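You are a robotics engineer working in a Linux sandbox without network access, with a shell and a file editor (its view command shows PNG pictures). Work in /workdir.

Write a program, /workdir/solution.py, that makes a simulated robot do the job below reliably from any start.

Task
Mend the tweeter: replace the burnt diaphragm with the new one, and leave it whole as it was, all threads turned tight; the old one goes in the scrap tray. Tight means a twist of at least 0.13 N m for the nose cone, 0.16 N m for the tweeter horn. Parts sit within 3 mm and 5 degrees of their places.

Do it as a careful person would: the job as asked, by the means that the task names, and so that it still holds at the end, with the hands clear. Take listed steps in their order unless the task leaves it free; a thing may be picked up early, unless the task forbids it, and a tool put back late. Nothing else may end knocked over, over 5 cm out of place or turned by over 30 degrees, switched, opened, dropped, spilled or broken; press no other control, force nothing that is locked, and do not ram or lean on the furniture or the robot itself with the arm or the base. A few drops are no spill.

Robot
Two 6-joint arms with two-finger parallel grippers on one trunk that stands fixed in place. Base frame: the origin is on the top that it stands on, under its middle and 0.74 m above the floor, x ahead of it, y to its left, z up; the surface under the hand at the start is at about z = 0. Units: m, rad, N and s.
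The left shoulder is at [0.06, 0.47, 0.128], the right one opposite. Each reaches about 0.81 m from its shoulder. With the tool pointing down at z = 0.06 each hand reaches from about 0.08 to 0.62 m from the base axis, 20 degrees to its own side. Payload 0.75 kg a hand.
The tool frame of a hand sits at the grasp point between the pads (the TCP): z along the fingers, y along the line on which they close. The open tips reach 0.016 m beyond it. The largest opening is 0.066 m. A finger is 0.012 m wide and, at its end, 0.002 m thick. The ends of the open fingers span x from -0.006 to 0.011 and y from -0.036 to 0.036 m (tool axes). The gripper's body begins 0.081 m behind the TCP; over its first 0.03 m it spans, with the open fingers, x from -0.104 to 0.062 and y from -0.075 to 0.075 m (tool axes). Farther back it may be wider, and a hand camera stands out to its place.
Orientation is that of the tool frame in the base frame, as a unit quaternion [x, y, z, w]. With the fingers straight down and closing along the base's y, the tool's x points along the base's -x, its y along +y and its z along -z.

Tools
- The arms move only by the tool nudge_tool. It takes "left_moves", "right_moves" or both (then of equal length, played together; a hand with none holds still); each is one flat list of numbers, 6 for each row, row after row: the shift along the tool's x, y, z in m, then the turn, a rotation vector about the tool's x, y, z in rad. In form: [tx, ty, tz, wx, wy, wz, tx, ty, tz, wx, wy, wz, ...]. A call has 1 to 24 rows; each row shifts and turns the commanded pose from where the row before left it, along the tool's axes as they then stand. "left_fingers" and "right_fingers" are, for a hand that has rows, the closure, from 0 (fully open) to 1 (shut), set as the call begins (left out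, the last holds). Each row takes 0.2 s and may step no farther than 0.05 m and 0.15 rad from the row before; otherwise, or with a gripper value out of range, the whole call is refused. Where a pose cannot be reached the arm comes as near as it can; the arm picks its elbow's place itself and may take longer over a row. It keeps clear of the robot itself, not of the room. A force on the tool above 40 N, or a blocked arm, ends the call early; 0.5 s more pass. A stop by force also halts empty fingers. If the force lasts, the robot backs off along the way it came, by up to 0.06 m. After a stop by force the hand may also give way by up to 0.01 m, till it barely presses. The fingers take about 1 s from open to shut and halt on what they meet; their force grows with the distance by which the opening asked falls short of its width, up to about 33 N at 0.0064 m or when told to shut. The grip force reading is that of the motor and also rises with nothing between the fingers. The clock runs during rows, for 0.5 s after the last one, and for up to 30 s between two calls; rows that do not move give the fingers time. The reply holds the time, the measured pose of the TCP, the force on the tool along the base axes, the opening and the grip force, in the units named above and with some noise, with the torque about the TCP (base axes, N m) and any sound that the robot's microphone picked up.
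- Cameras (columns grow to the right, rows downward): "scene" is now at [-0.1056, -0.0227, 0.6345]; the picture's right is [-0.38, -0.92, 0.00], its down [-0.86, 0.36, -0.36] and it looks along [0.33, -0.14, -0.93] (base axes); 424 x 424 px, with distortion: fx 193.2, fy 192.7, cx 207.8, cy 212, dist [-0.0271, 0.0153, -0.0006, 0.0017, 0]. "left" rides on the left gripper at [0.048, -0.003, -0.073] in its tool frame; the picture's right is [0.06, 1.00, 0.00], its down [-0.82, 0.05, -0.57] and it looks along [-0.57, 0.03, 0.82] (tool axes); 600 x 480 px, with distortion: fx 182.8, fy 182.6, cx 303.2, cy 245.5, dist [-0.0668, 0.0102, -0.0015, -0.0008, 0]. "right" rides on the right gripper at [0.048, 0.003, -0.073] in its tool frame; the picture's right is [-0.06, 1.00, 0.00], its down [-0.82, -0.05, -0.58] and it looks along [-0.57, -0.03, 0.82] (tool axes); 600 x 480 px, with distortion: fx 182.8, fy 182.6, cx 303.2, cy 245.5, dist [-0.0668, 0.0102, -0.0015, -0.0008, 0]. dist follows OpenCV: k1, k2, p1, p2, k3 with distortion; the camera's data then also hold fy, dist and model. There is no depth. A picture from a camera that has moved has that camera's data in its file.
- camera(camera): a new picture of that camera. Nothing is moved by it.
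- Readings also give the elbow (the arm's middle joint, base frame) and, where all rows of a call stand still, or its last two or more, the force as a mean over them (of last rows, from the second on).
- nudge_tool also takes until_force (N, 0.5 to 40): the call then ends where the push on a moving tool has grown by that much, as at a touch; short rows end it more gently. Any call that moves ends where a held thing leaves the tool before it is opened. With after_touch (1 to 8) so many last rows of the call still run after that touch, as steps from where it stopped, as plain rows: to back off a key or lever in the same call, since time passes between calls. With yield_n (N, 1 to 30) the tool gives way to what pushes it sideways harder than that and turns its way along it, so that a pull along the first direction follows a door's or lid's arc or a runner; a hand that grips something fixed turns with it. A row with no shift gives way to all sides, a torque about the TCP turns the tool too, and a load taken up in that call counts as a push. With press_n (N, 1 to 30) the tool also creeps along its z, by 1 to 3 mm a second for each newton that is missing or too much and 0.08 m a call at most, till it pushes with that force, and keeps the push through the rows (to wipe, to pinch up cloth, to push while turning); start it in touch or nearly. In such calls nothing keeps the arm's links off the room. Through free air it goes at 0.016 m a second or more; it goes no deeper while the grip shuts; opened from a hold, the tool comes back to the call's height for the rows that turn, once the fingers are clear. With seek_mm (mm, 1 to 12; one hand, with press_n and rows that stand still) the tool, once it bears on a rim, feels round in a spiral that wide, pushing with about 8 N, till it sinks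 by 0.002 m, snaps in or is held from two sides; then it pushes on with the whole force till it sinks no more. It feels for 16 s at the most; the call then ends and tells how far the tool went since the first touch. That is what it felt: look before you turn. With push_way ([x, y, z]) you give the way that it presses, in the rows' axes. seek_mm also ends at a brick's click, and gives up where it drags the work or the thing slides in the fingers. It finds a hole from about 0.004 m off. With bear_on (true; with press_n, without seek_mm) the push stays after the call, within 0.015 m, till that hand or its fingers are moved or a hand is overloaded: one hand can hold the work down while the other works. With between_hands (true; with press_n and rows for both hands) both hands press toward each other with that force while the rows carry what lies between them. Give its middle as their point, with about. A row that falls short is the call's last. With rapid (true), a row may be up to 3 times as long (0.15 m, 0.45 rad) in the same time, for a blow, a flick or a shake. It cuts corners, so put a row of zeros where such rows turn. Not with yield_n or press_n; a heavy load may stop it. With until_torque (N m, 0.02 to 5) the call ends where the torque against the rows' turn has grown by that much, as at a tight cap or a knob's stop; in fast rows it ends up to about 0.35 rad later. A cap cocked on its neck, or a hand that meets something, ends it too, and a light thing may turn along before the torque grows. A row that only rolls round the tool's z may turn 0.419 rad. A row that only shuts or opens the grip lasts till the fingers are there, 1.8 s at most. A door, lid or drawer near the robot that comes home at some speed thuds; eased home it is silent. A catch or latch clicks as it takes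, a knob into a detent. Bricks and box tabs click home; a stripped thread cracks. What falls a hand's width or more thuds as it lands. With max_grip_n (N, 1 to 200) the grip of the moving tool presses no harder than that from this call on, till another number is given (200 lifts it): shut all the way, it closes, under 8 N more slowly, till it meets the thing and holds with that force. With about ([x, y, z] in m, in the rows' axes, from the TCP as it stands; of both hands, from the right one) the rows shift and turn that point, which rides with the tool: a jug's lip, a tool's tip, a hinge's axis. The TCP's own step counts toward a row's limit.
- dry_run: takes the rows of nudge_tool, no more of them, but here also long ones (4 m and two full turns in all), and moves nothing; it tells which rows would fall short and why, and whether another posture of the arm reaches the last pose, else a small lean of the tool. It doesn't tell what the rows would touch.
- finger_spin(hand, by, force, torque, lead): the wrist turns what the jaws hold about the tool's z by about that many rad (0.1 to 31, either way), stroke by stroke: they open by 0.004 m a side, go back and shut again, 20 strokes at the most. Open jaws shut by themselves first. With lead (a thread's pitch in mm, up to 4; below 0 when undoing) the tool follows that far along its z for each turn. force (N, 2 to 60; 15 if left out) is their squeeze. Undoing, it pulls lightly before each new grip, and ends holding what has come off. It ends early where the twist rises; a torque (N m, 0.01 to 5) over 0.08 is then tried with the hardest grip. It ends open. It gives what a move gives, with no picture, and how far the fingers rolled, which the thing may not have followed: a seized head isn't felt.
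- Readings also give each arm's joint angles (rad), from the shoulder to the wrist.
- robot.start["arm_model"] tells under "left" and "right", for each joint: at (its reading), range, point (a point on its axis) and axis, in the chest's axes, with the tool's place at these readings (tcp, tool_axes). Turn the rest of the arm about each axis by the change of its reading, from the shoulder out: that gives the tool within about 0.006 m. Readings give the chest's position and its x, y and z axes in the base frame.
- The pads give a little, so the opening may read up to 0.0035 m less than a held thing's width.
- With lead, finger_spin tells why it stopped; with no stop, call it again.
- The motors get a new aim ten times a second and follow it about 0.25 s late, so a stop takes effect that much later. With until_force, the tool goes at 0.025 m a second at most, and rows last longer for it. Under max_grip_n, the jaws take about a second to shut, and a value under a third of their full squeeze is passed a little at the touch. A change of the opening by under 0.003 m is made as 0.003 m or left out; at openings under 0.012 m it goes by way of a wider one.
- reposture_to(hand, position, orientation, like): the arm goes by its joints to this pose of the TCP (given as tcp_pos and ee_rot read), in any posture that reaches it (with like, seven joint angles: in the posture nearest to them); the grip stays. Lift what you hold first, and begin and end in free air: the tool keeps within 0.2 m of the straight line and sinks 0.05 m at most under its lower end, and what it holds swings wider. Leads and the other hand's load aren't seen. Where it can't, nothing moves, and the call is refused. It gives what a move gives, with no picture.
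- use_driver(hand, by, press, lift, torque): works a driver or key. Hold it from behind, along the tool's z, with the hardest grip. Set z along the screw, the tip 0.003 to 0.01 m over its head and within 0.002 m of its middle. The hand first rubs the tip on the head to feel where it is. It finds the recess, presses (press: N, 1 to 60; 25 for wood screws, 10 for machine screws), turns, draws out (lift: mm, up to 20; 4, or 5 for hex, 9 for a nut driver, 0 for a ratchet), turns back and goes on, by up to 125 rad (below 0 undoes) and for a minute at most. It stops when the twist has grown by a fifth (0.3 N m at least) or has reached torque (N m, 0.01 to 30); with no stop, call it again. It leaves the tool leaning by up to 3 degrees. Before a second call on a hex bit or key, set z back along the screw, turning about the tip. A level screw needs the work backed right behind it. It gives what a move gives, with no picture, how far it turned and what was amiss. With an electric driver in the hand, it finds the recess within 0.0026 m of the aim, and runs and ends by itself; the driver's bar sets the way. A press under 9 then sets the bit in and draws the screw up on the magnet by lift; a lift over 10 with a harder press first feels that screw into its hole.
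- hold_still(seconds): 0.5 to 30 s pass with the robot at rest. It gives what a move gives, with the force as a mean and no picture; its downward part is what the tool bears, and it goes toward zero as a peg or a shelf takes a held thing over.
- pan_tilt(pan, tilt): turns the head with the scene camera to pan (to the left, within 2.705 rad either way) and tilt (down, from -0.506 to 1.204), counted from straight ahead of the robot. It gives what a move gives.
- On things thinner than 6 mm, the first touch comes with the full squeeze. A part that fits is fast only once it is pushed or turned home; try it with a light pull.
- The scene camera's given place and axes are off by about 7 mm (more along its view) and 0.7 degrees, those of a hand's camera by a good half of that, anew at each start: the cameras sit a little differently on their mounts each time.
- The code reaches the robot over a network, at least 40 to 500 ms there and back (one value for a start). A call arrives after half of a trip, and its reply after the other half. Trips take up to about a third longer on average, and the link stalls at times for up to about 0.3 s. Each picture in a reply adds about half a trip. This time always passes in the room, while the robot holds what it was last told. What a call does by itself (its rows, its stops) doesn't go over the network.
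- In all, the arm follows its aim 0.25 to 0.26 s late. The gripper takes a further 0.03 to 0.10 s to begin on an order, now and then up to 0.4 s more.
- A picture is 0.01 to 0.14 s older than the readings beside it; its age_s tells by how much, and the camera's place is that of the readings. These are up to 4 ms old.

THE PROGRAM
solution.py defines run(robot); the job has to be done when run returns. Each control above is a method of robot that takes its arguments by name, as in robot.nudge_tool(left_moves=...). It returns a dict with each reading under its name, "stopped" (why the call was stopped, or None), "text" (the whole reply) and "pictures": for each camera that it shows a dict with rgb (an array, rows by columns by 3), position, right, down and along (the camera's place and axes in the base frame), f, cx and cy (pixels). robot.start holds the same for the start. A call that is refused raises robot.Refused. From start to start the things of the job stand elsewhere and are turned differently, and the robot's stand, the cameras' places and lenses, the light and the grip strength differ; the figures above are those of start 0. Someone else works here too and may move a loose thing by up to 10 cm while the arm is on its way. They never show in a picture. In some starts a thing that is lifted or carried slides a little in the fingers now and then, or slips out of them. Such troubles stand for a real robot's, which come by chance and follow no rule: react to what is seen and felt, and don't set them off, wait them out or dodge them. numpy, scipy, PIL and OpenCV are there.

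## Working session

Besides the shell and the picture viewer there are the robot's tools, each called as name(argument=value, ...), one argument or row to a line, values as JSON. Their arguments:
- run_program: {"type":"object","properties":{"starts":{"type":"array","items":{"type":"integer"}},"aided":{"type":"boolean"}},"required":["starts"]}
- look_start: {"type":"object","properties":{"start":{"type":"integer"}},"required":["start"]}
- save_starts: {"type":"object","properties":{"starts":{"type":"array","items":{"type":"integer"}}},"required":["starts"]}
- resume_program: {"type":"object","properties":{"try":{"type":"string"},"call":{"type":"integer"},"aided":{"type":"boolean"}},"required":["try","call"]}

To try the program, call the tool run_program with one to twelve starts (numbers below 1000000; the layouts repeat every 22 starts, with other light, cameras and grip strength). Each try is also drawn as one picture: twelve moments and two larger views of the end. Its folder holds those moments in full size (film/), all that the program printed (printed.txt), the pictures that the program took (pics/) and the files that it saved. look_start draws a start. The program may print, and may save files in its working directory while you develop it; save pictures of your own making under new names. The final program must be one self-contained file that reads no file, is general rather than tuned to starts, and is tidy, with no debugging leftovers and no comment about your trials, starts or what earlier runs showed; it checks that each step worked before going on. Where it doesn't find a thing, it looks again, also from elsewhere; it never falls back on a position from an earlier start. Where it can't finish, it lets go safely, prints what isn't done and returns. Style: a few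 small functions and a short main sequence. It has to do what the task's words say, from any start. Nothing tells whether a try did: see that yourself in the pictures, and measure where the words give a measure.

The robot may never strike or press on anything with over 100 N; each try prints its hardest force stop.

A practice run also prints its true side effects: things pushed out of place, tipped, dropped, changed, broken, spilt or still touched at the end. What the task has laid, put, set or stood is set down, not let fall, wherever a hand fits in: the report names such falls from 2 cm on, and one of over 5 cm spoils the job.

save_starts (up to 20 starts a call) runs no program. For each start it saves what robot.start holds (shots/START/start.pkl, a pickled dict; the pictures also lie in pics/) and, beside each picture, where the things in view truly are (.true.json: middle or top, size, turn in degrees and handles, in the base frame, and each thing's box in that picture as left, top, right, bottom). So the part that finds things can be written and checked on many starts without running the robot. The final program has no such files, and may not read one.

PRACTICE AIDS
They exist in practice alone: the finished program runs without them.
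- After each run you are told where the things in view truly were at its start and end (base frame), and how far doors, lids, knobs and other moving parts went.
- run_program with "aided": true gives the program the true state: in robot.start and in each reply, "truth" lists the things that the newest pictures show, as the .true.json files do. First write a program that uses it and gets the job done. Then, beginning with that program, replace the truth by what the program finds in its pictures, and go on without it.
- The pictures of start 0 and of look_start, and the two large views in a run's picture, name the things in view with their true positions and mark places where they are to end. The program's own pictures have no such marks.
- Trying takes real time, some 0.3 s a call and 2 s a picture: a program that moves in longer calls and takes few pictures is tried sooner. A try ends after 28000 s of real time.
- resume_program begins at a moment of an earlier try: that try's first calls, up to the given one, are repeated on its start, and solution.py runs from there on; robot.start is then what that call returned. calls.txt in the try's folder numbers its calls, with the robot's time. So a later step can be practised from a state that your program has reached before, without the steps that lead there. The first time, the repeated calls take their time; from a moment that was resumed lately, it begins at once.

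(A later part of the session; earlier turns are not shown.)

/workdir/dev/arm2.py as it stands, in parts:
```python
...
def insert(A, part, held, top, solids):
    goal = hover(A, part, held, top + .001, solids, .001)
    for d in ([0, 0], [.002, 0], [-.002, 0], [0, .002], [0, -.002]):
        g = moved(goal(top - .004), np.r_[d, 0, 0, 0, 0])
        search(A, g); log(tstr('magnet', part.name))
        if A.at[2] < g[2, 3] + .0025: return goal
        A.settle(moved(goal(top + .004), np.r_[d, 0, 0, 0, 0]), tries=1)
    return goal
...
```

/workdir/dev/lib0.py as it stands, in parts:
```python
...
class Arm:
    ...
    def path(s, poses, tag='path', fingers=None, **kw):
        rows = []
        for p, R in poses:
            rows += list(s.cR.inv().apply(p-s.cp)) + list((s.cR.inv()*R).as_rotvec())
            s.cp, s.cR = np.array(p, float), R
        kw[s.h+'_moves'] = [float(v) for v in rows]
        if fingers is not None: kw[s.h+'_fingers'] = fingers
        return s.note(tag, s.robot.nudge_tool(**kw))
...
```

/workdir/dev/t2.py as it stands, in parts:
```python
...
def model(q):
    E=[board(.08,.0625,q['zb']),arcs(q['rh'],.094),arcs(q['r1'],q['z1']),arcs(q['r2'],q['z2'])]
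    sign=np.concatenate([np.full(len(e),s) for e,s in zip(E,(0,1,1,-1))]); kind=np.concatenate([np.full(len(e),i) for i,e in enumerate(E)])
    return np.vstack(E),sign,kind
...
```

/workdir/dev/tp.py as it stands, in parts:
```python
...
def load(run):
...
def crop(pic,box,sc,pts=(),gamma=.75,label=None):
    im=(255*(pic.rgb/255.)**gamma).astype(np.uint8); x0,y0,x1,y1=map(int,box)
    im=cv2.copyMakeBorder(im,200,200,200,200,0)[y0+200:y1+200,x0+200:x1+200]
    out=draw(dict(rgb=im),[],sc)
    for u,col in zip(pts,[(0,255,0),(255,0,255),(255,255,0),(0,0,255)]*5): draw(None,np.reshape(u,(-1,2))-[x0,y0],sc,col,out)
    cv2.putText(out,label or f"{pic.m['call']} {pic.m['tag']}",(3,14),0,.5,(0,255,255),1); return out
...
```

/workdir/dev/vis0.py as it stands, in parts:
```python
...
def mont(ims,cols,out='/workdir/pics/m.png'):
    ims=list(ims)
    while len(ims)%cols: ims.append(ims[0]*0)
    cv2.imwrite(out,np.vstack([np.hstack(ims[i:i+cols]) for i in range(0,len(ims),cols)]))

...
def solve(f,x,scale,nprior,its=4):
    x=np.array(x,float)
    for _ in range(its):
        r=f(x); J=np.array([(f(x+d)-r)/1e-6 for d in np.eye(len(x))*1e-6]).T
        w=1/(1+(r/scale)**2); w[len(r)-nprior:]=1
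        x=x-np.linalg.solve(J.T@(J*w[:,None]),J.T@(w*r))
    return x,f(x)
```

```bash
cd /workdir; grep -v " x t" runs/018_start1/log.txt | cut -c1-420
```

```text
  2 CREEP q6 0.253 lag -10.1 Tz 0.09 w 18.8 rel 285 hand-cone 225.4 p [2.4 5.5 1.5]
  3 CREEP q6 0.368 lag -15.5 Tz 0.13 w 18.8 rel 279 hand-cone 224.8 p [2.5 5.4 1.4]
  4 CREEP q6 0.489 lag -12.9 Tz 0.12 w 18.8 rel 272 hand-cone 224.8 p [2.6 5.3 1.4]
  5 CREEP q6 0.616 lag -5.5 Tz 0.11 w 18.8 rel 264 hand-cone 225.5 p [2.7 5.2 1.4]
  6 CREEP q6 0.689 lag -13.3 Tz 0.12 w 18.8 rel 260 hand-cone 225.3 p [2.8 5.1 1.3]
  7 CREEP q6 0.77 lag -13.6 Tz 0.11 w 18.8 rel 256 hand-cone 224.8 p [2.9 5 1.3]
  8 CREEP q6 0.85 lag -13.1 Tz 0.13 w 18.8 rel 251 hand-cone 225.1 p [2.9 5 1.3]
  9 CREEP q6 0.93 lag -13 Tz 0.15 w 18.8 rel 247 hand-cone 224.6 p [2.9 4.8 1.2]
 10 CREEP q6 1.011 lag -11.8 Tz 0.17 w 18.8 rel 242 hand-cone 224.9 p [3 4.8 1.2]
 11 CREEP q6 1.089 lag -12.9 Tz 0.16 w 18.8 rel 238 hand-cone 224.4 p [3 4.7 1.2]
 12 CREEP q6 1.169 lag -12.5 Tz 0.18 w 18.8 rel 235 hand-cone 222.8 p [3 4.4 1]
 13 CREEP q6 1.251 lag -12.4 Tz 0.14 w 18.8 rel 234 hand-cone 219.2 p [2.6 4.3 1]
 14 CREEP q6 1.328 lag -14.4 Tz 0.15 w 18.5 rel 234 hand-cone 214.7 p [2.5 4.2 0.9]
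 15 CREEP q6 1.41 lag -12.4 Tz 0.07 w 18.2 rel 234 hand-cone 210 p [2.5 4.2 0.9]
 16 CREEP q6 1.489 lag -14.2 Tz 0.13 w 17.8 rel 234 hand-cone 205.5 p [2.4 4.4 1]
 17 CREEP q6 1.569 lag -13.8 Tz 0.18 w 17.5 rel 232 hand-cone 202.9 p [2.4 4.3 1]
 18 CREEP q6 1.648 lag -14.9 Tz 0.2 w 17.5 rel 229 hand-cone 201.4 p [2.4 4.3 1]
 19 CREEP q6 1.726 lag -15.7 Tz 0.22 w 17.8 rel 226 hand-cone 199.9 p [2.2 4.2 0.9]
 20 CREEP q6 1.801 lag -21.8 Tz 0.24 w 17.8 rel 223 hand-cone 198.6 p [2 4.3 0.9]
 21 CREEP q6 1.885 lag -19.4 Tz 0.27 w 17.8 rel 221 hand-cone 195.9 p [1.6 4.7 0.8]
 22 CREEP q6 1.969 lag -17.7 Tz 0.32 w 18.2 rel 220 hand-cone 192.2 p [1.1 5 0.8]
 23 CREEP q6 2.044 lag -21.2 Tz 0.24 w 18.5 rel 220 hand-cone 188.9 p [0.7 4.7 0.6]
 24 CREEP q6 2.122 lag -23.9 Tz 0.24 w 18.5 rel 219 hand-cone 185.4 p [0.4 5.9 0.6]
 25 CREEP q6 2.213 lag -12.5 Tz 0.14 w 18.5 rel 219 hand-cone 181.2 p [0.2 6.2 0.6]
 27 roll-3.21 t614.2 r p [-0.9 1.7 83.1] lag [1.4 -0.4 -1.3] tilt [0.4 -0.3] q6 -0.983 F [-0.6 -0.7 0] Tz -0.09 w 36.6 0  
 28 settle t617.7 r p [-0.4 -1.9 72] lag [0.6 0.1 -3] tilt [-0.1 -0.2] q6 -1.005 F [0.2 4.8 0.5] Tz 0 w 36.6 0.1  
 29 settle t621.2 r p [-1.5 -1.6 75.8] lag [-0.5 0.4 0.8] tilt [-0.2 -0] q6 -0.993 F [-1 -0.8 -2.1] Tz -0.01 w 36.6 0  
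 31 play t623.1 r p [0.1 -0.5 76.2] lag [1.6 1.1 0.4] tilt [0.1 0.5] q6 -0.993 F [1.4 1.5 0.6] Tz 0 w 18.8 33.1  
 33 CREEP q6 -0.929 lag -13.7 Tz 0.2 w 18.8 rel 219 hand-cone 0.7 p [2.1 4.5 -5.8]
 34 CREEP q6 -0.845 lag -12.3 Tz 0.22 w 18.8 rel 219 hand-cone 356 p [2.2 4.5 -5.8]
 35 CREEP q6 -0.759 lag -3.6 Tz 0.19 w 18.5 rel 219 hand-cone 350.9 p [2.2 4.5 -5.8]
 36 CREEP q6 -0.684 lag -10.9 Tz 0.12 w 18.2 rel 219 hand-cone 346.8 p [2.2 4.4 -5.8]
 37 CREEP q6 -0.6 lag -4.4 Tz 0.09 w 17.8 rel 219 hand-cone 341.8 p [2.4 3.7 -5.7]
 38 CREEP q6 -0.524 lag -7.1 Tz 0.23 w 17.5 rel 218 hand-cone 338.4 p [2.5 3.4 -5.7]
 39 CREEP q6 -0.447 lag -11.5 Tz 0.35 w 17.5 rel 218 hand-cone 334 p [2.8 3.3 -5.9]
 40 CREEP q6 -0.367 lag -10.6 Tz 0.31 w 17.8 rel 217 hand-cone 330.4 p [2.7 2.9 -5.9]
 41 CREEP q6 -0.283 lag -8.6 Tz 0.27 w 18.2 rel 217 hand-cone 325.7 p [2.8 2.5 -5.7]
 42 CREEP q6 -0.209 lag -12.2 Tz 0.27 w 18.2 rel 216 hand-cone 322.3 p [2.5 1.9 -5.5]
 43 CREEP q6 -0.122 lag -5.9 Tz 0.09 w 18.2 rel 216 hand-cone 317.4 p [2.2 0.9 -5.9]
 44 CREEP q6 -0.044 lag -7.7 Tz 0.26 w 18.2 rel 216 hand-cone 312.9 p [1.7 0.6 -5.9]
 45 CREEP q6 0.042 lag -2.5 Tz 0.11 w 17.5 rel 216 hand-cone 308 p [1.1 0.1 -5.9]
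 46 CREEP q6 0.119 lag -6.5 Tz 0.19 w 17.2 rel 216 hand-cone 303.7 p [0.5 -0.5 -5.9]
 47 roll-1.12 t649.3 r p [-1 -2.7 76.4] lag [0.5 -1.1 0.6] tilt [0 0.2] q6 -0.981 F [-0.2 -1.1 -0.5] Tz -0.05 w 36 0.1  
 48 spin t691.9 r p [-4 4.7 76.4] lag [0 0 0] tilt [-0.5 -0.4] q6 1.262 F [0.1 0.6 0.5] Tz -0.01 w 65.7 0 the twist at the wrist rose to the torque asked for fingers rolled: 1.204 strokes: 4 stopped: the twist at the wrist rose to the torque asked for
 48 magnet [163 -51 37] y-89.0 t0 | cone [0 0 82] y125.0 t0
 49 settle t695.4 r p [0.7 -3.3 73.5] lag [1.7 -1.3 -1.5] tilt [0 -0.5] q6 1.251 F [0.4 -2.5 -0.3] Tz 0.05 w 65.7 0.1  
 50 play t697.1 r p [-1.2 -0.1 74.9] lag [-1.9 3.2 1.4] tilt [0.1 0.1] q6 1.251 F [0.3 0.2 -1.5] Tz 0.06 w 17.5 33.2  
 51 CREEP q6 1.21 lag 12 Tz -0.19 w 17.5 rel 215 hand-cone 242.5 p [-1.6 3.7 -7.1]
 52 CREEP q6 1.148 lag 11.9 Tz -0.18 w 17.5 rel 215 hand-cone 245.9 p [-1.6 3.6 -7.1]
 53 CREEP q6 1.086 lag 9.6 Tz -0.17 w 17.5 rel 215 hand-cone 249.5 p [-1.6 3.5 -7.1]
 54 CREEP q6 1.031 lag 15 Tz -0.22 w 17.5 rel 216 hand-cone 251.6 p [-1.4 3.5 -7.1]
 55 CREEP q6 0.963 lag 7.9 Tz -0.18 w 17.5 rel 216 hand-cone 255.5 p [-1.6 3 -7.1]
 56 CREEP q6 0.909 lag 11 Tz -0.15 w 17.2 rel 217 hand-cone 257.7 p [-1.9 2.7 -7.1]
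 57 CREEP q6 0.846 lag 9.4 Tz -0.21 w 17.2 rel 217 hand-cone 261.3 p [-2.4 2.4 -7]
 58 CREEP q6 0.789 lag 11.6 Tz -0.14 w 17.2 rel 217 hand-cone 264.6 p [-2.7 1.7 -7.2]
 59 CREEP q6 0.719 lag 0.8 Tz -0.06 w 16.5 rel 217 hand-cone 268.6 p [-3 0.7 -7.2]
 60 CREEP q6 0.656 lag -0.6 Tz -0.11 w 16.2 rel 217 hand-cone 272.1 p [-2.9 -0.1 -7.1]
 61 CREEP q6 0.611 lag 12.6 Tz -0.19 w 15.8 rel 218 hand-cone 273.8 p [-3 -0.6 -7.1]
 62 CREEP q6 0.545 lag 7.9 Tz -0.19 w 15.8 rel 218 hand-cone 277.5 p [-3.2 -1.1 -7.2]
 63 CREEP q6 0.482 lag 5.2 Tz -0.21 w 15.8 rel 219 hand-cone 279.1 p [-3.8 -2.2 -7.3]
 64 CREEP q6 0.424 lag 8 Tz -0.19 w 15.5 rel 219 hand-cone 282.4 p [-3.3 -2.9 -7.4]
 65 CREEP q6 0.368 lag 13.4 Tz -0.19 w 15.5 rel 220 hand-cone 284.5 p [-3.1 -3.4 -7.3]
 66 CREEP q6 0.302 lag 9.8 Tz -0.17 w 15.2 rel 220 hand-cone 288.2 p [-3.3 -4.2 -7.1]
 66 real seconds 262
```

```bash
cd /workdir
python3 dev/tp.py 017 3 1 100,60,500,440 44 46 315 88 90 226 113 115 204
```

```text
(no output)
```

View /workdir/pics/m.png

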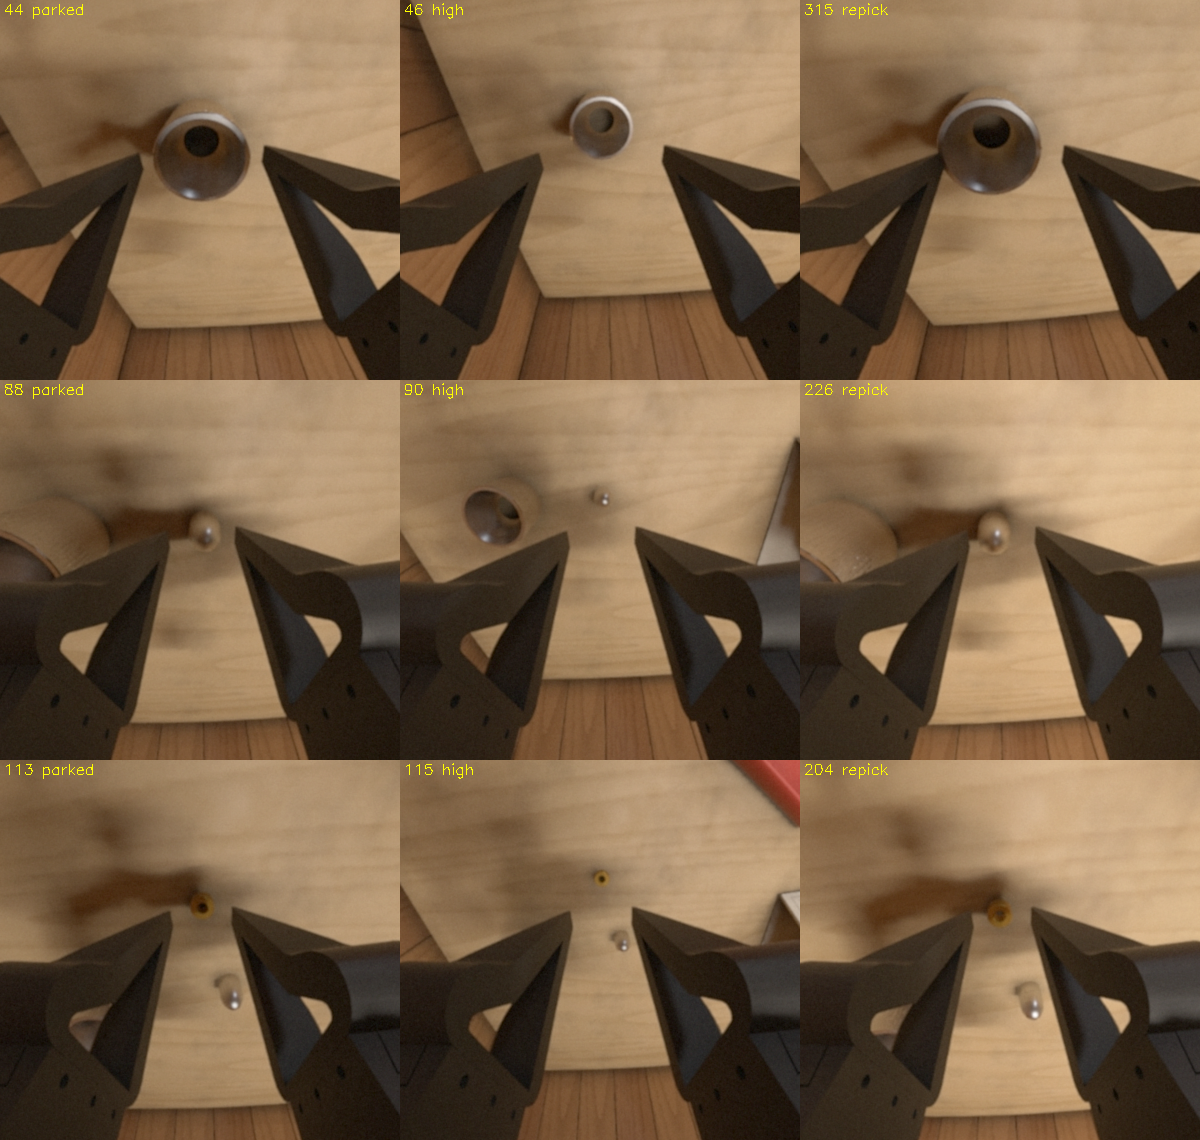

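```bash
cd /workdir; cat dev/t6.py; cat dev/vis0.py | head -60; python3 - <<E
import pickle,numpy as np
for s in range(24):
    st=pickle.load(open(f'shots/{s}/start.pkl','rb'))
    p=st['pictures']['scene']
    print(s,np.round(p['position'],3),np.round(p['along'],2),st['head pan, tilt'],st['left_tcp_pos'],st['right_tcp_pos'],round(p['f']))
print(st.keys())
E
```

```text
import sys, pickle, json
sys.path.insert(0,'/workdir/dev')
from core import *
from vis0 import mont
ims=[]
for n in map(int,sys.argv[1:]):
    s=pickle.load(open(f'/workdir/shots/{n}/start.pkl','rb')); pic=Picture(s['pictures']['scene'])
    X,Y=np.meshgrid(np.arange(.55,-.2,-.002),np.arange(.45,-.7,-.002),indexing='ij')
    im=pic.sample(pic.project(np.stack([X,Y,0*X],-1)),pic.rgb)[...,::-1].copy()
    for x in (0,.26): cv2.line(im,(0,int((.55-x)/.002)),(600,int((.55-x)/.002)),(0,255,0),1)
    for r in (.2,.585): cv2.circle(im,(int((.45+.47)/.002),int((.55-.06)/.002)),int(r/.002),(255,0,0),1)
    cv2.putText(im,str(n),(3,14),0,.6,(0,255,255),2); ims.append(im)
mont(ims,3)
import numpy as np, cv2, pickle
from scipy.spatial.transform import Rotation as Rot
from scipy.optimize import least_squares
def pose(R,p):
    T=np.eye(4); T[:3,:3]=R; T[:3,3]=p; return T
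def inv(T):
    return pose(T[:3,:3].T,-T[:3,:3].T@T[:3,3])
def twist(x):
    return pose(Rot.from_rotvec(x[3:6]).as_matrix(),x[:3])
def apply(T,P): return P@T[:3,:3].T+T[:3,3]
def campose(pic):
    R=np.array([pic['right'],pic['down'],pic['along']],float).T
    return pose(Rot.from_matrix(R).as_matrix(),pic['position'])
def proj(pic,P):
    z=np.maximum(P[...,2],1e-3); x,y=P[...,0]/z,P[...,1]/z
    k1,k2,p1,p2,k3=pic['dist']; r=np.minimum(x*x+y*y,9); s=1+k1*r+k2*r*r+k3*r**3
    return np.stack([pic['f']*(x*s+2*p1*x*y+p2*(r+2*x*x))+pic['cx'],pic['fy']*(y*s+p1*(r+2*y*y)+2*p2*x*y)+pic['cy']],-1)
def circle(r,z,n=48,a0=0,a1=2*np.pi):
    a=np.linspace(a0,a1,n,endpoint=False); return np.c_[r*np.cos(a),r*np.sin(a),np.full(n,z)]
def rect(a,b,z,n=12):
    c=np.array([[a,b,z],[-a,b,z],[-a,-b,z],[a,-b,z],[a,b,z]]); t=(np.arange(n)+.5)/n
    return np.vstack([c[i]+t[:,None]*(c[i+1]-c[i]) for i in range(4)])
def toolpose(r,h): return pose(Rot.from_quat(r[h+'_ee_rot']).as_matrix(),r[h+'_tcp_pos'])
def draw(pic,pts,sc=2,col=(0,255,0),im=None,rad=1):
    if im is None: im=cv2.resize(np.ascontiguousarray(pic['rgb'][...,::-1]),None,fx=sc,fy=sc,interpolation=cv2.INTER_CUBIC)
    for u in pts:
        if np.all(np.abs(u)<3000): cv2.circle(im,tuple(int(round(v*16)) for v in (u+.5)*sc-.5),rad*16,col,-1,cv2.LINE_AA,4)
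    return im
def mont(ims,cols,out='/workdir/pics/m.png'):
    ims=list(ims)
    while len(ims)%cols: ims.append(ims[0]*0)
    cv2.imwrite(out,np.vstack([np.hstack(ims[i:i+cols]) for i in range(0,len(ims),cols)]))

def prep(pic):
    if 'log' not in pic:
        pic['log']=cv2.GaussianBlur(np.sqrt(pic['rgb'].astype(np.float32)+4),(0,0),0.7)
    return pic['log']
def sample(img,uv):
    sh=uv.shape[:-1]; uv=uv.reshape(-1,sh[-1],2).astype(np.float32)
    return cv2.remap(img,uv[...,0],uv[...,1],cv2.INTER_CUBIC,borderMode=cv2.BORDER_REPLICATE).reshape(sh+img.shape[2:])
def arcs(r,z,n=36,k=5):
    a=(np.arange(n*k)+.5)*2*np.pi/(n*k); return np.c_[r*np.cos(a),r*np.sin(a),np.full(n*k,z)].reshape(n,k,3)
def segs(a,b,n,k=5):
    a,b=np.array(a,float),np.array(b,float); t=(np.arange(n*k)+.5)/(n*k); return (a+t[:,None]*(b-a)).reshape(n,k,3)
def board(a,b,z,n=8,k=5):
    c=[[a,b,z],[-a,b,z],[-a,-b,z],[a,-b,z],[a,b,z]]
    return np.vstack([segs(c[i],c[i+1],n,k) for i in range(4)])
def normals(uv):
    t=uv[:,-1]-uv[:,0]; t/=np.linalg.norm(t,axis=1,keepdims=True)+1e-9
    return np.c_[-t[:,1],t[:,0]]     # outward for curves running counter-clockwise from above
def find_edges(pic,uv,sign,L):
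    n=normals(uv); s=np.arange(-L-1,L+1.01,.5)
    prof=sample(prep(pic),uv[:,:,None,:]+s[None,None,:,None]*n[:,None,None,:]).mean(1)
    g=prof[:,2:]-prof[:,:-2]; s=s[1:-1]
    lum=g.mean(-1); chroma=np.linalg.norm(g-lum[...,None],axis=-1)
    e=np.where(sign[:,None]==0,np.hypot(lum,1.5*chroma),np.maximum(lum*sign[:,None],0))
    pk=np.zeros_like(e,bool); pk[:,1:-1]=(e[:,1:-1]>=e[:,2:])&(e[:,1:-1]>e[:,:-2])
    k=np.argmax(np.where(pk,e*np.exp(-.5*(s/(.7*L))**2),0),1).clip(1,len(s)-2); i=np.arange(len(e))
    a,b,c=e[i,k-1],e[i,k],e[i,k+1]
    off=s[k]+.25*(a-c)/np.minimum(a-2*b+c,-1e-6)
0 [-0.106 -0.023  0.634] [ 0.33 -0.14 -0.93] [-0.396, 1.201] [0.2878, -0.0007, 0.217] [0.2659, -0.3665, 0.2739] 193
1 [-0.1   -0.017  0.638] [ 0.39 -0.11 -0.91] [-0.269, 1.152] [0.2875, 0.016, 0.2179] [0.3679, -0.4091, 0.3033] 171
2 [-0.1   -0.018  0.637] [ 0.39 -0.12 -0.92] [-0.3, 1.155] [0.3373, 0.1047, 0.2548] [0.324, -0.2648, 0.2874] 206
3 [-0.101 -0.025  0.639] [ 0.39 -0.16 -0.91] [-0.393, 1.134] [0.3949, 0.4694, 0.2023] [0.3161, -0.4153, 0.3364] 174
4 [-0.102 -0.01   0.635] [ 0.36 -0.06 -0.93] [-0.173, 1.201] [0.3404, 0.093, 0.2178] [0.3046, -0.1801, 0.2846] 215
5 [-0.094 -0.005  0.64 ] [ 0.44 -0.04 -0.9 ] [-0.082, 1.112] [0.3227, 0.1422, 0.2183] [0.3711, -0.19, 0.2193] 213
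6 [-0.095 -0.007  0.639] [ 0.43 -0.05 -0.9 ] [-0.11, 1.122] [0.3352, 0.1114, 0.2609] [0.3149, -0.1583, 0.2193] 203
7 [-0.099 -0.012  0.637] [ 0.39 -0.07 -0.92] [-0.187, 1.161] [0.3947, 0.4714, 0.2023] [0.3942, -0.4694, 0.2017] 168
8 [-0.099 -0.013  0.637] [ 0.39 -0.09 -0.92] [-0.216, 1.155] [0.3263, 0.135, 0.219] [0.3245, -0.1382, 0.2489] 217
9 [-0.099 -0.023  0.639] [ 0.41 -0.15 -0.9 ] [-0.361, 1.121] [0.2878, -0.0018, 0.2174] [0.3603, -0.4059, 0.2913] 193
10 [-0.098 -0.009  0.633] [ 0.39 -0.06 -0.92] [-0.148, 1.169] [0.3267, 0.1332, 0.2185] [0.3385, -0.0969, 0.2509] 165
11 [-0.099 -0.009  0.637] [ 0.39 -0.06 -0.92] [-0.152, 1.164] [0.3423, 0.0846, 0.218] [0.2865, -0.2075, 0.2943] 216
12 [-0.101 -0.004  0.634] [ 0.36 -0.03 -0.93] [-0.075, 1.201] [0.3466, 0.0603, 0.217] [0.3491, -0.2288, 0.2193] 186
13 [-0.095 -0.017  0.641] [ 0.45 -0.12 -0.89] [-0.255, 1.091] [0.3495, 0.0427, 0.217] [0.2984, -0.3367, 0.3143] 225
14 [-0.101 -0.004  0.635] [ 0.36 -0.03 -0.93] [-0.075, 1.201] [0.3269, 0.1333, 0.2494] [0.3276, -0.1303, 0.2676] 224
15 [-0.098 -0.004  0.637] [ 0.4  -0.03 -0.91] [-0.07, 1.154] [0.3293, 0.1282, 0.2418] [0.3127, -0.1652, 0.2859] 214
16 [-0.09  -0.014  0.645] [ 0.5  -0.1  -0.86] [-0.204, 1.035] [0.2877, -0.0029, 0.217] [0.3818, -0.4024, 0.2414] 170
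17 [-0.087 -0.006  0.647] [ 0.53 -0.04 -0.85] [-0.079, 1.009] [0.3418, 0.0841, 0.2177] [0.3219, -0.1437, 0.2665] 166
18 [-0.096 -0.003  0.638] [ 0.42 -0.02 -0.91] [-0.049, 1.14] [0.3029, 0.1827, 0.2714] [0.3416, -0.0819, 0.2174] 175
19 [-0.093 -0.008  0.641] [ 0.46 -0.05 -0.89] [-0.117, 1.094] [0.279, 0.0744, 0.2655] [0.2916, -0.2008, 0.2937] 218
20 [-0.102 -0.007  0.635] [ 0.36 -0.04 -0.93] [-0.12, 1.201] [0.3374, 0.1056, 0.2546] [0.3234, -0.1398, 0.2606] 226
21 [-0.102 -0.017  0.636] [ 0.37 -0.11 -0.92] [-0.283, 1.175] [0.395, 0.4689, 0.2027] [0.3946, -0.4704, 0.2024] 226
22 [-0.103 -0.014  0.634] [ 0.35 -0.09 -0.93] [-0.241, 1.201] [0.3959, 0.4703, 0.2724] [0.3292, -0.3544, 0.2786] 171
23 [-0.095 -0.02   0.642] [ 0.45 -0.14 -0.88] [-0.304, 1.077] [0.2874, 0.0211, 0.2179] [0.3982, -0.3726, 0.2206] 194
dict_keys(['stopped', 'text', 't', 'left_tcp_pos', 'left_ee_rot', 'left_contact_force', 'left_wrist_torque', 'left_gripper_width', 'left_gripper_force', 'left_joint angles', 'left_elbow', 'right_tcp_pos', 'right_ee_rot', 'right_contact_force', 'right_wrist_torque', 'right_gripper_width', 'right_gripper_force', 'right_joint angles', 'right_elbow', 'chest position', 'chest axes', 'head pan, tilt', 'pictures', 'arm_model'])
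```

```bash
cd /workdir; python3 dev/t6.py 0 3 7 10 13 14 17 20 21
```

```text
(no output)
```

View /workdir/pics/m.png

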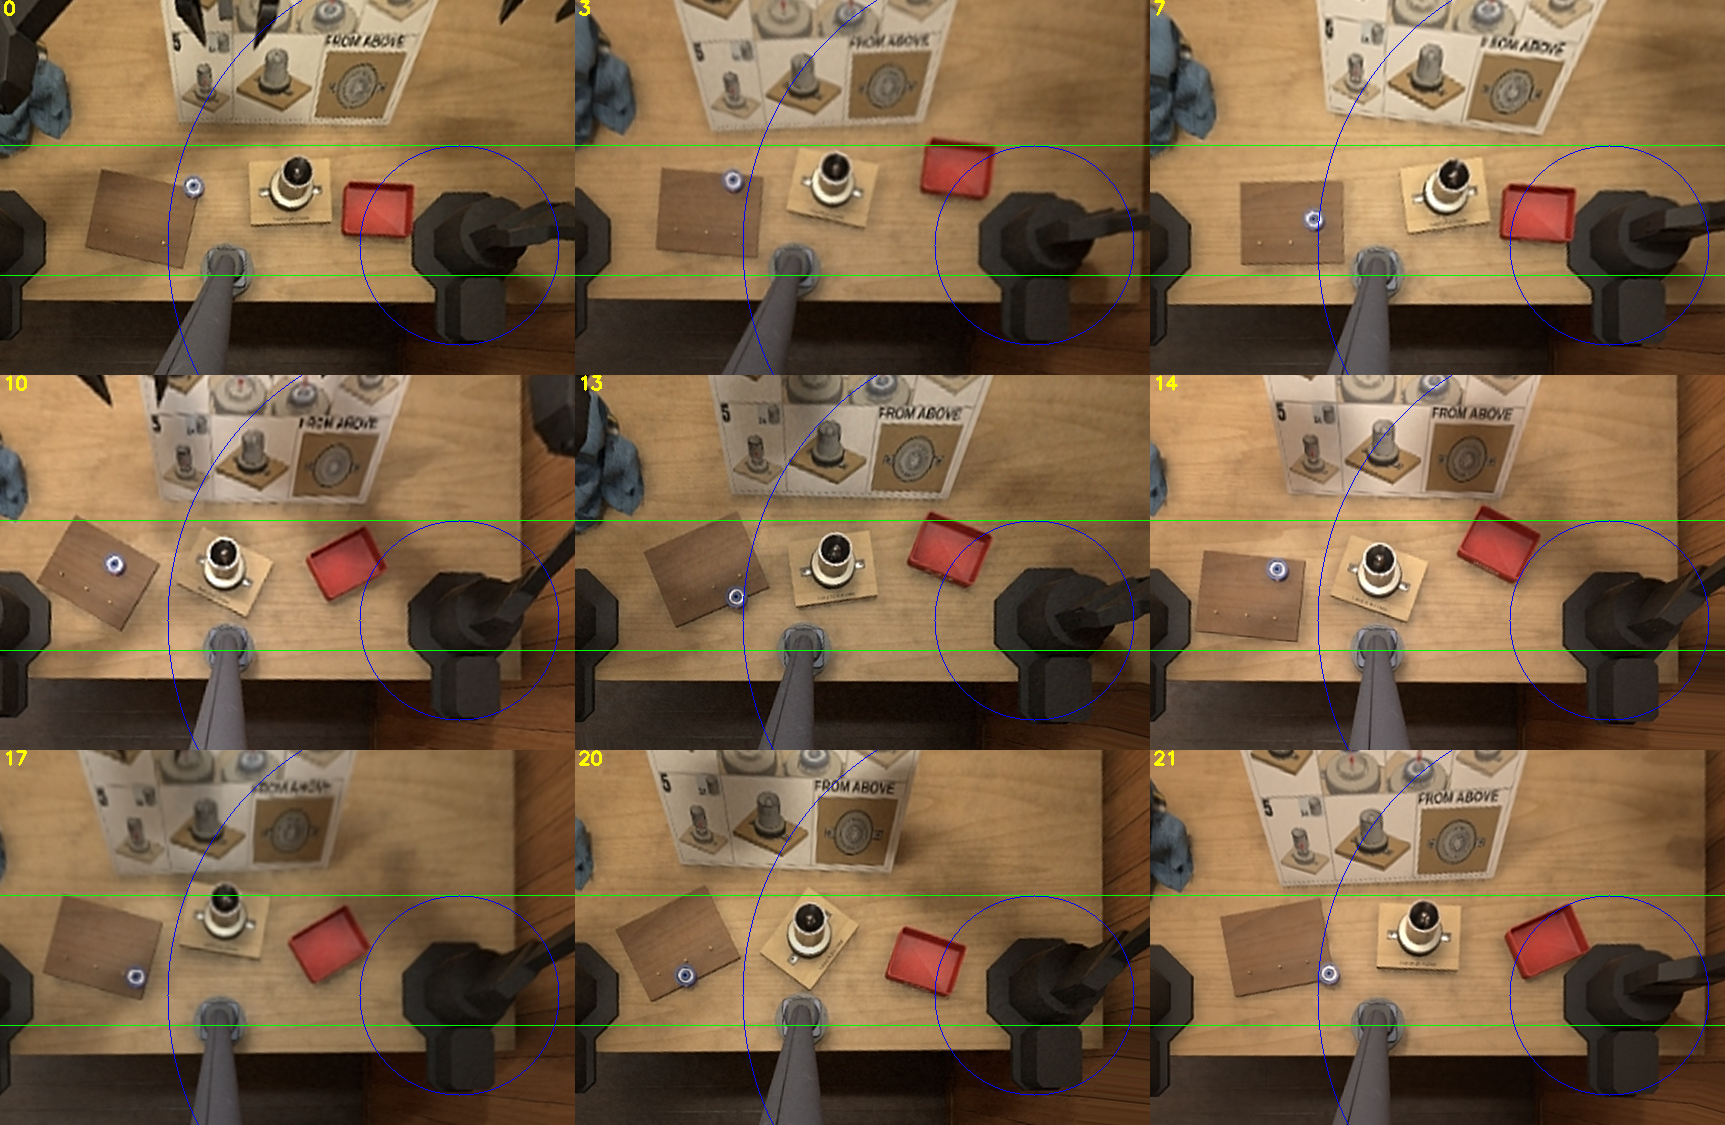

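```bash
cd /workdir; python3 - <<E
import sys; sys.path.insert(0,'dev')
from tp import *
P=load('017')
ims=[crop(P[k],(225,110,385,270),2.5) for k in (163,165,183,124,147,201,210,214,231,236,36,80)]
mont(ims,4)
E
```

```text
(no output)
```

View /workdir/pics/m.png

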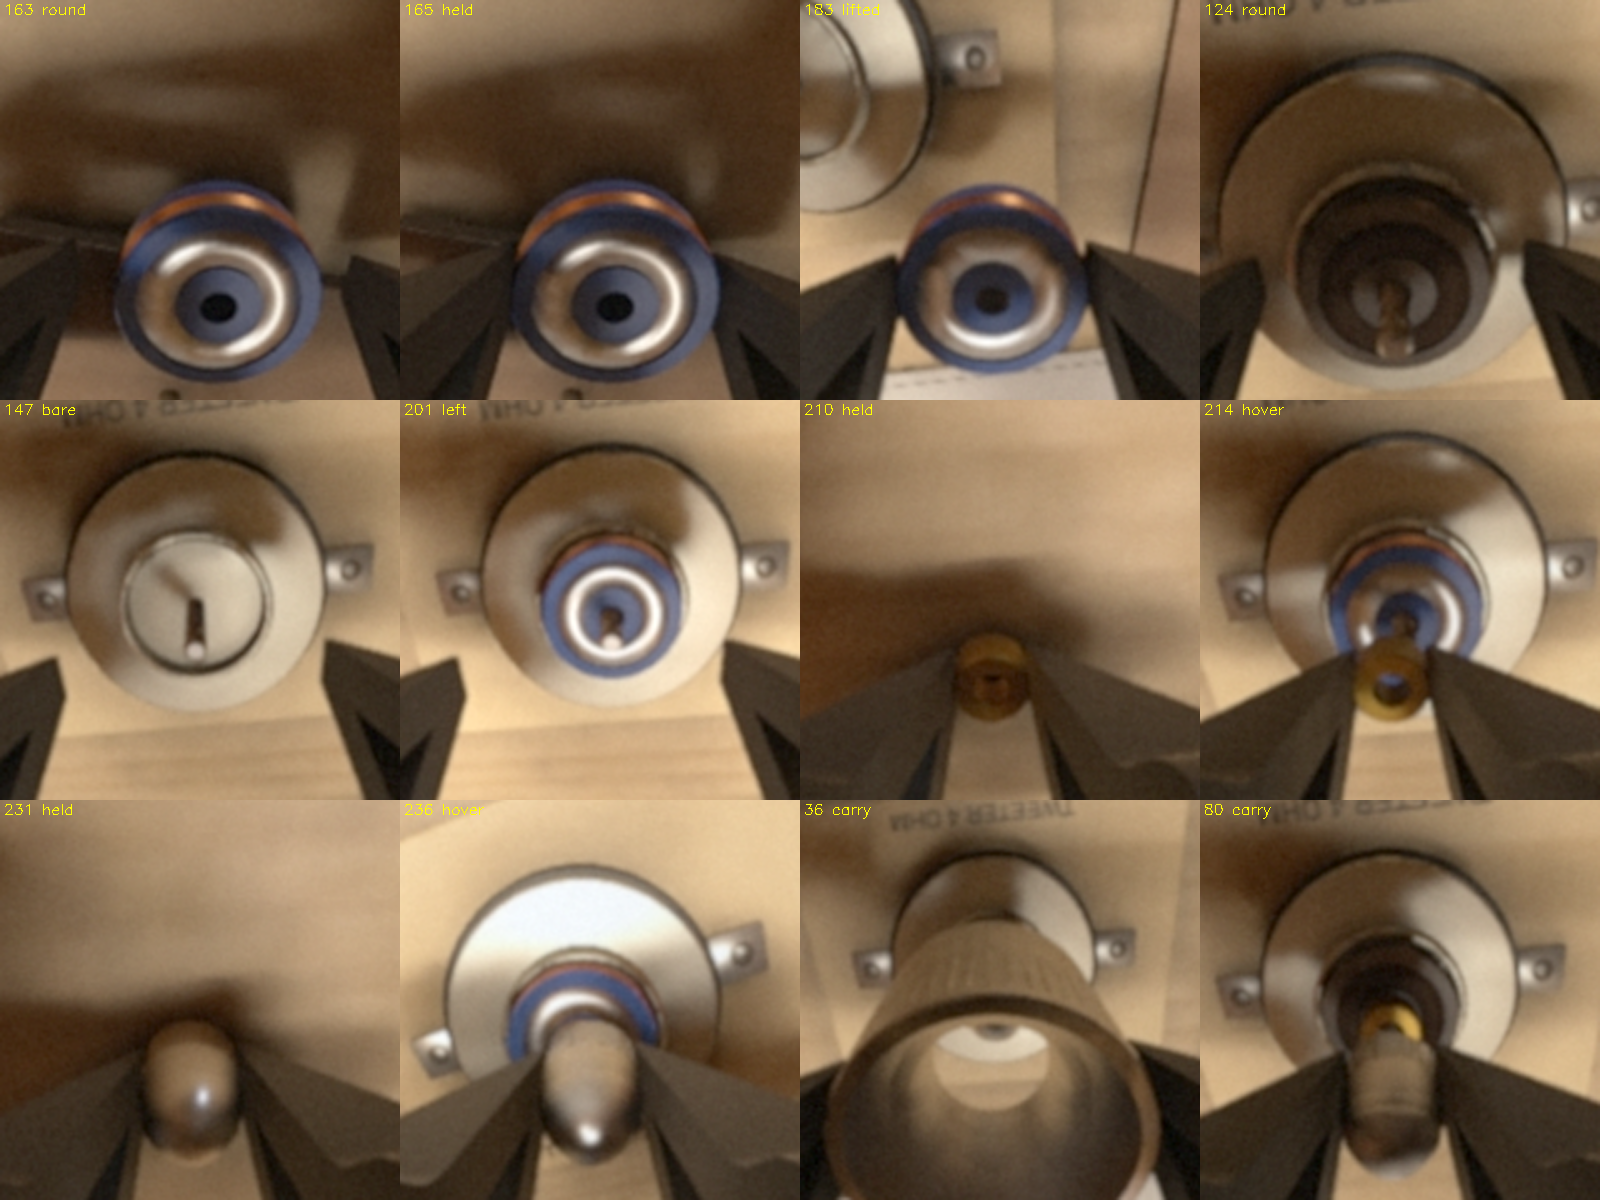

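```bash
cd /workdir; cat > dev/p1.py <<'E'
"""Mend the tweeter: take it apart, scrap the burnt diaphragm, fit the new one and screw the rest back on."""
from collections import namedtuple

import cv2
import numpy as np
from scipy.spatial.transform import Rotation


class Trouble(Exception):
    """A step did not work."""


# ---- Poses (4 x 4 matrices)

UP = np.array([0, 0, 1.])


def pose(turn, place):
    T = np.eye(4)
    T[:3, :3], T[:3, 3] = turn, place
    return T


def rot(vector):
    return Rotation.from_rotvec(vector).as_matrix()


def inv(T):
    return pose(T[:3, :3].T, -T[:3, :3].T @ T[:3, 3])


def apply(T, points):
    return np.asarray(points) @ T[:3, :3].T + T[:3, 3]


def moved(T, step):
    return pose(rot(step[3:]) @ T[:3, :3], T[:3, 3] + step[:3])


def gap(A, B):
    """The step that moves pose A to pose B."""
    return np.r_[(B - A)[:3, 3], Rotation.from_matrix(B[:3, :3] @ A[:3, :3].T).as_rotvec()]


def upright(place, yaw=0.):
    return pose(rot(yaw * UP), place)


def down(place, yaw=0.):
    """A tool pose with the fingers straight down."""
    return upright(place, yaw) @ np.diag([-1., 1, -1, 1])


def grid(centre, reach, step):
    a = np.arange(-reach, reach + step / 2, step)
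    return centre + np.stack([*np.meshgrid(a, a), np.zeros((len(a), len(a)))], -1).reshape(-1, 3)


# ---- Edge models. A model gives, for an eye at some place in the thing's frame, short pieces of
# edge (five points each) and for each the change of colour from inside to outside; ANY takes all.

ANY = np.zeros(3)
LIGHTER = np.ones(3) / 1.8
BLUER = np.array([-1.2, 0, 1.2])
REDDER = np.array([1., -.5, -.5])
YELLOWER = np.array([1., 1, -2])


def pieces(points, count, change):
    along = np.r_[0, np.cumsum(np.linalg.norm(np.diff(points, axis=0), axis=1))]
    at = (np.arange(5 * count) + .5) / (5 * count) * along[-1]
    edges = np.stack([np.interp(at, along, c) for c in np.transpose(points)], -1)
    return edges.reshape(count, 5, 3), np.tile(change, (count, 1))


def joined(*sets):
    return tuple(np.vstack(s) for s in zip(*sets))


def circle(radius, z):
    a = np.linspace(0, 2 * np.pi, 91)
    return np.c_[radius * np.cos(a), radius * np.sin(a), np.full(91, z)]


def ring(radius, z, count, change):
    return pieces(circle(radius, z), count, change)


def oblong(a, b, z, count, change):
    corners = np.array([[a, b, z], [-a, b, z], [-a, -b, z], [a, -b, z], [a, b, z]])
    return joined(*(pieces(corners[i:i + 2], count, change) for i in range(4)))


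def outline(profile, eye, count, change):
    """The silhouette of a convex turned body whose profile is a list of (radius, height)."""
    points = np.vstack([circle(*p) for p in profile])
    rays = Rotation.align_vectors([-UP], [points.mean(0) - eye])[0].apply(points - eye)
    hull = cv2.convexHull(np.float32(rays[:, :2] / -rays[:, 2:]), returnPoints=False).ravel()
    return pieces(points[np.r_[hull, hull[0]]], count, change)


def tweeter_model(eye):
    edges, change = oblong(.08, .0625, .0125, 12, ANY)
    hidden = np.zeros(len(edges), bool)
    for radius, z in [(.046, z) for z in (.02, .03, .04)] + [(.031, z) for z in np.arange(.045, .1, .009)]:
        sight = edges[:, 2] + (eye - edges[:, 2]) * (z - .0125) / (eye[2] - .0125)
        hidden |= np.linalg.norm(sight[:, :2], axis=1) < radius
    rim, shade = joined(ring(.0426, .034, 36, LIGHTER), ring(.04, .0358, 36, -LIGHTER))
    seen = rim[:, 2, :2] @ eye[:2] < .00213
    return joined((edges[~hidden], change[~hidden]), (rim[seen], shade[seen]))


def tray_model(eye):
    return oblong(.065, .05, .028, 8, -REDDER)


def finger_model(width):
    y, z = width / 2, .0155
    near, far, corner = np.array([[.0079, y + .0002, z], [-.0019, y + .0002, z], [.0079, y + .0016, z]])
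    edges, change = joined(pieces(corner + np.outer([.03, .0015], [.204, .421, -1]), 6, LIGHTER / 2),
                           pieces(near + np.outer([.15, .85], far - near), 3, LIGHTER / 2),
                           pieces(far + np.outer([.0016, .04], [-.3535, .094, -1]), 8, LIGHTER / 2))
    return joined((edges, change), ((edges * [1, -1, 1])[:, ::-1], change))


# ---- Seeing

def strength(step, change):
    """How well, from 0 up, the colour steps across some edges match the expected changes."""
    light = step.mean(-1)
    either = 5 * np.hypot(light, 1.5 * np.linalg.norm(step - light[..., None], axis=-1))
    return np.where(change.any(-1), np.maximum((step * change).sum(-1), 0), either)


def normals(uv):
    along = uv[..., -1, :] - uv[..., 0, :]
    return along[..., ::-1] * [-1, 1] / (np.linalg.norm(along, axis=-1, keepdims=True) + 1e-9)


class Picture:
    def __init__(self, data):
        self.data = data
        self.image = cv2.GaussianBlur(np.sqrt(np.float32(data['rgb']) + 4), (0, 0), .7)
        axes = Rotation.from_matrix(np.transpose([data['right'], data['down'], data['along']]))
        self.camera = pose(axes.as_matrix(), data['position'])
        self.clear = np.zeros(self.image.shape[:2], np.uint8)
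        self.clear[4:-4, 4:-4] = 1

    def project(self, points):
        d, points = self.data, apply(inv(self.camera), points)
        depth = np.maximum(points[..., 2], 1e-3)
        x, y = points[..., 0] / depth, points[..., 1] / depth
        k1, k2, p1, p2, k3 = d['dist']
        r = np.minimum(x * x + y * y, 9)
        k = 1 + r * (k1 + r * (k2 + r * k3))
        return np.stack([d['f'] * (x * k + 2 * p1 * x * y + p2 * (r + 2 * x * x)) + d['cx'],
                         d['fy'] * (y * k + p1 * (r + 2 * y * y) + 2 * p2 * x * y) + d['cy']], -1)

    def sample(self, uv, image=None):
        image = self.image if image is None else image
        flat = np.float32(uv).reshape(len(uv), -1, 2)
        return cv2.remap(image, flat, None, cv2.INTER_CUBIC).reshape(uv.shape[:-1] + image.shape[2:])

    def hide(self, uv, margin=5):
        hull = cv2.convexHull(np.int32(uv))
        cv2.fillConvexPoly(self.clear, hull, 0)
        cv2.polylines(self.clear, [hull], True, 0, 2 * margin)

    def nearest_edges(self, uv, change, reach):
        """For each piece: the best edge within reach (pixels) across it, its normal and its strength."""
        normal, across = normals(uv), np.arange(-reach - 1, reach + 1.01, .5)
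        profile = self.sample(uv[:, :, None] + across[:, None] * normal[:, None, None]).mean(1)
        s, across = strength(profile[:, 2:] - profile[:, :-2], change[:, None]), across[2:-2]
        before, here, after = s[:, :-2], s[:, 1:-1], s[:, 2:]
        peaks = here * (here >= after) * (here > before)
        best = np.arange(len(s)), np.argmax(peaks * np.exp(-(across / reach) ** 2), 1)
        shift = .25 * (before - after) / np.minimum(before - 2 * here + after, -1e-6)
        offset = np.where(peaks > 0, across + shift, 0)[best]
        return uv[:, 2] + offset[:, None] * normal, normal, np.minimum(peaks[best], 1)

    def fit(self, model, T, spread, pivot=None, reaches=(6, 4, 2, 2)):
        """Move a thing from pose T till its edges lie on the picture's. Spread is the likely shift and turn
        along the axes of the pivot pose. Gives the new pose and the share of its edges that match."""
        pivot = T if pivot is None else pivot
        edges, change = model(apply(inv(T), self.camera[:3, 3]))
        seen = self.sample(self.project(apply(T, edges[:, 2])), self.clear) > 0
        if seen.mean() < .25:
            return T, 0.
        edges, change, x, spread = edges[seen], change[seen], np.zeros(6), np.array(spread)

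        def placed(x):
            return pivot @ pose(rot(x[3:]), x[:3]) @ inv(pivot) @ T

        for reach in reaches:
            uv = self.project(apply(placed(x), edges))
            found, normal, weight = self.nearest_edges(uv, change, reach)
            miss = ((uv[:, 2] - found) * normal).sum(1)
            slope = np.transpose([((self.project(apply(placed(x + d), edges[:, 2])) - uv[:, 2]) * normal).sum(1)
                                  for d in 1e-6 * np.eye(6)]) / 1e-6
            for _ in range(4):
                k = (weight / .4) ** 2 / (1 + (miss / max(.4, reach / 4)) ** 2)
                dx = -np.linalg.solve(slope.T * k @ slope + np.diag(spread ** -2), slope.T @ (k * miss) + x / spread ** 2)
                x, miss = x + dx, miss + slope @ dx
        return placed(x), (weight * np.exp(-(miss / .8) ** 2)).sum() / max(seen.sum(), .6 * len(seen))

    def search(self, model, places, yaws=(0.,), count=6):
        """The upright poses, among these places and yaws, at which a thing matches best."""
        scores = np.zeros((len(yaws), len(places)))
        for score, yaw in zip(scores, yaws):
            edges, change = model(apply(inv(upright(places.mean(0), yaw)), self.camera[:3, 3]))
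            for some in np.array_split(np.arange(len(places)), len(places) // 2000 + 1):
                uv = self.project(edges[:, 1::2] @ rot(yaw * UP).T + places[some, None, None])
                middle, normal = uv.mean(-2), normals(uv)
                step = (self.sample(middle + normal) - self.sample(middle - normal)) / 2
                score[some] = np.mean(np.tanh(strength(step, change)) * self.sample(middle, self.clear), 1)
        best = []
        for _ in range(count):
            yaw, i = np.unravel_index(np.argmax(scores), scores.shape)
            best.append(upright(places[i], yaws[yaw]))
            scores[yaw, np.linalg.norm(places - places[i], axis=1) < .008] = -1
        return best

E
cat > dev/c1.py <<'E'
# ring calibration
import sys; sys.path.insert(0,'/workdir/dev')
import tp
from vis0 import mont
from p1 import *
P=tp.load('017')
def new(k):
    o=P[k]; p=Picture(o.pic); p.camera=o.m['tool']@o.m['X']; p.m=o.m; p.rgb=o.rgb; return p
def calib(k,z0,r,z,ch):
    p=new(k); W=p.m['W']; best=None
    from scipy.optimize import least_squares
    x=np.array([r,z,0.])
    for reach in (3,2,1.5):
        f=lambda x: p.project(apply(W@upright([0,0,z0]),ring(x[0],x[1],36,ch)[0])+[0,x[2],0])
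        found,n,w=p.nearest_edges(f(x),np.tile(ch,(36,1)),reach)
        s=least_squares(lambda x:((f(x)[:,2]-found)*n).sum(1)*w,x,loss='cauchy',f_scale=.5,x_scale=.001); x=s.x
    print(k,'r,z,dy',np.round(x*1000,2),'w',round(w.mean(),2),'rms',round(np.sqrt(np.mean(s.fun**2)),2)); return f(x)[:,2]
ims=[]
for k in (201,223,198,243):
    pts=[calib(k,.04,*a) for a in ((.02,.015,-BLUER),(.0158,.015,BLUER),(.00865,.015,-BLUER))]
    ims.append(tp.crop(new(k),(225,110,385,270),2.5,pts))
for k,z0 in ((5,.04),(8,.04),(10,.04),(14,.0414)):
    pts=[calib(k,z0,*a) for a in ((.0244,.054,LIGHTER),(.0275,.054,ANY),(.0125,.018,ANY))]
    ims.append(tp.crop(new(k),(205,130,405,330),2,pts))
mont(ims,4)
E
python3 dev/c1.py
```

```text
201 r,z,dy [19.72 13.3   0.28] w 0.99 rms 0.28
201 r,z,dy [15.66 14.5   0.56] w 0.95 rms 0.08
201 r,z,dy [ 8.32 13.71  0.69] w 0.71 rms 0.1
223 r,z,dy [19.55 13.54  0.23] w 0.96 rms 0.33
223 r,z,dy [15.68 14.31  0.57] w 0.91 rms 0.26
223 r,z,dy [ 9.15 14.79  0.23] w 0.24 rms 0.38
198 r,z,dy [19.33 13.76  0.63] w 0.91 rms 0.44
198 r,z,dy [15.49 14.33  0.81] w 0.86 rms 0.35
198 r,z,dy [ 8.24 14.61  0.99] w 0.71 rms 0.22
243 r,z,dy [20.18 10.74  0.12] w 0.73 rms 0.41
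243 r,z,dy [16.2  10.8  -0.31] w 0.7 rms 0.4
243 r,z,dy [ 9.72 13.65  0.53] w 0.27 rms 0.1
5 r,z,dy [ 2.430e+01  5.395e+01 -3.000e-02] w 1.0 rms 0.17
5 r,z,dy [27.55 54.78  0.29] w 0.94 rms 0.25
5 r,z,dy [12.6  16.55  0.75] w 0.9 rms 0.73
8 r,z,dy [ 33.57  21.   -16.63] w 0.64 rms 0.12
8 r,z,dy [33.37 34.31 -9.18] w 1.0 rms 0.51
8 r,z,dy [ 9.65 46.6  10.61] w 0.85 rms 0.69
10 r,z,dy [ 54.07 -13.68 -52.91] w 0.74 rms 0.59
10 r,z,dy [30.54 46.58 -4.1 ] w 0.97 rms 0.52
10 r,z,dy [ 21.89 -51.19 -33.28] w 0.76 rms 0.62
14 r,z,dy [ 2880539.2  -6833139.   -5394867.13] w 0.7 rms 0.5
14 r,z,dy [13.8  83.98 24.27] w 0.96 rms 0.51
14 r,z,dy [  194156.36 -1417570.62  -706288.79] w 0.71 rms 0.63
```

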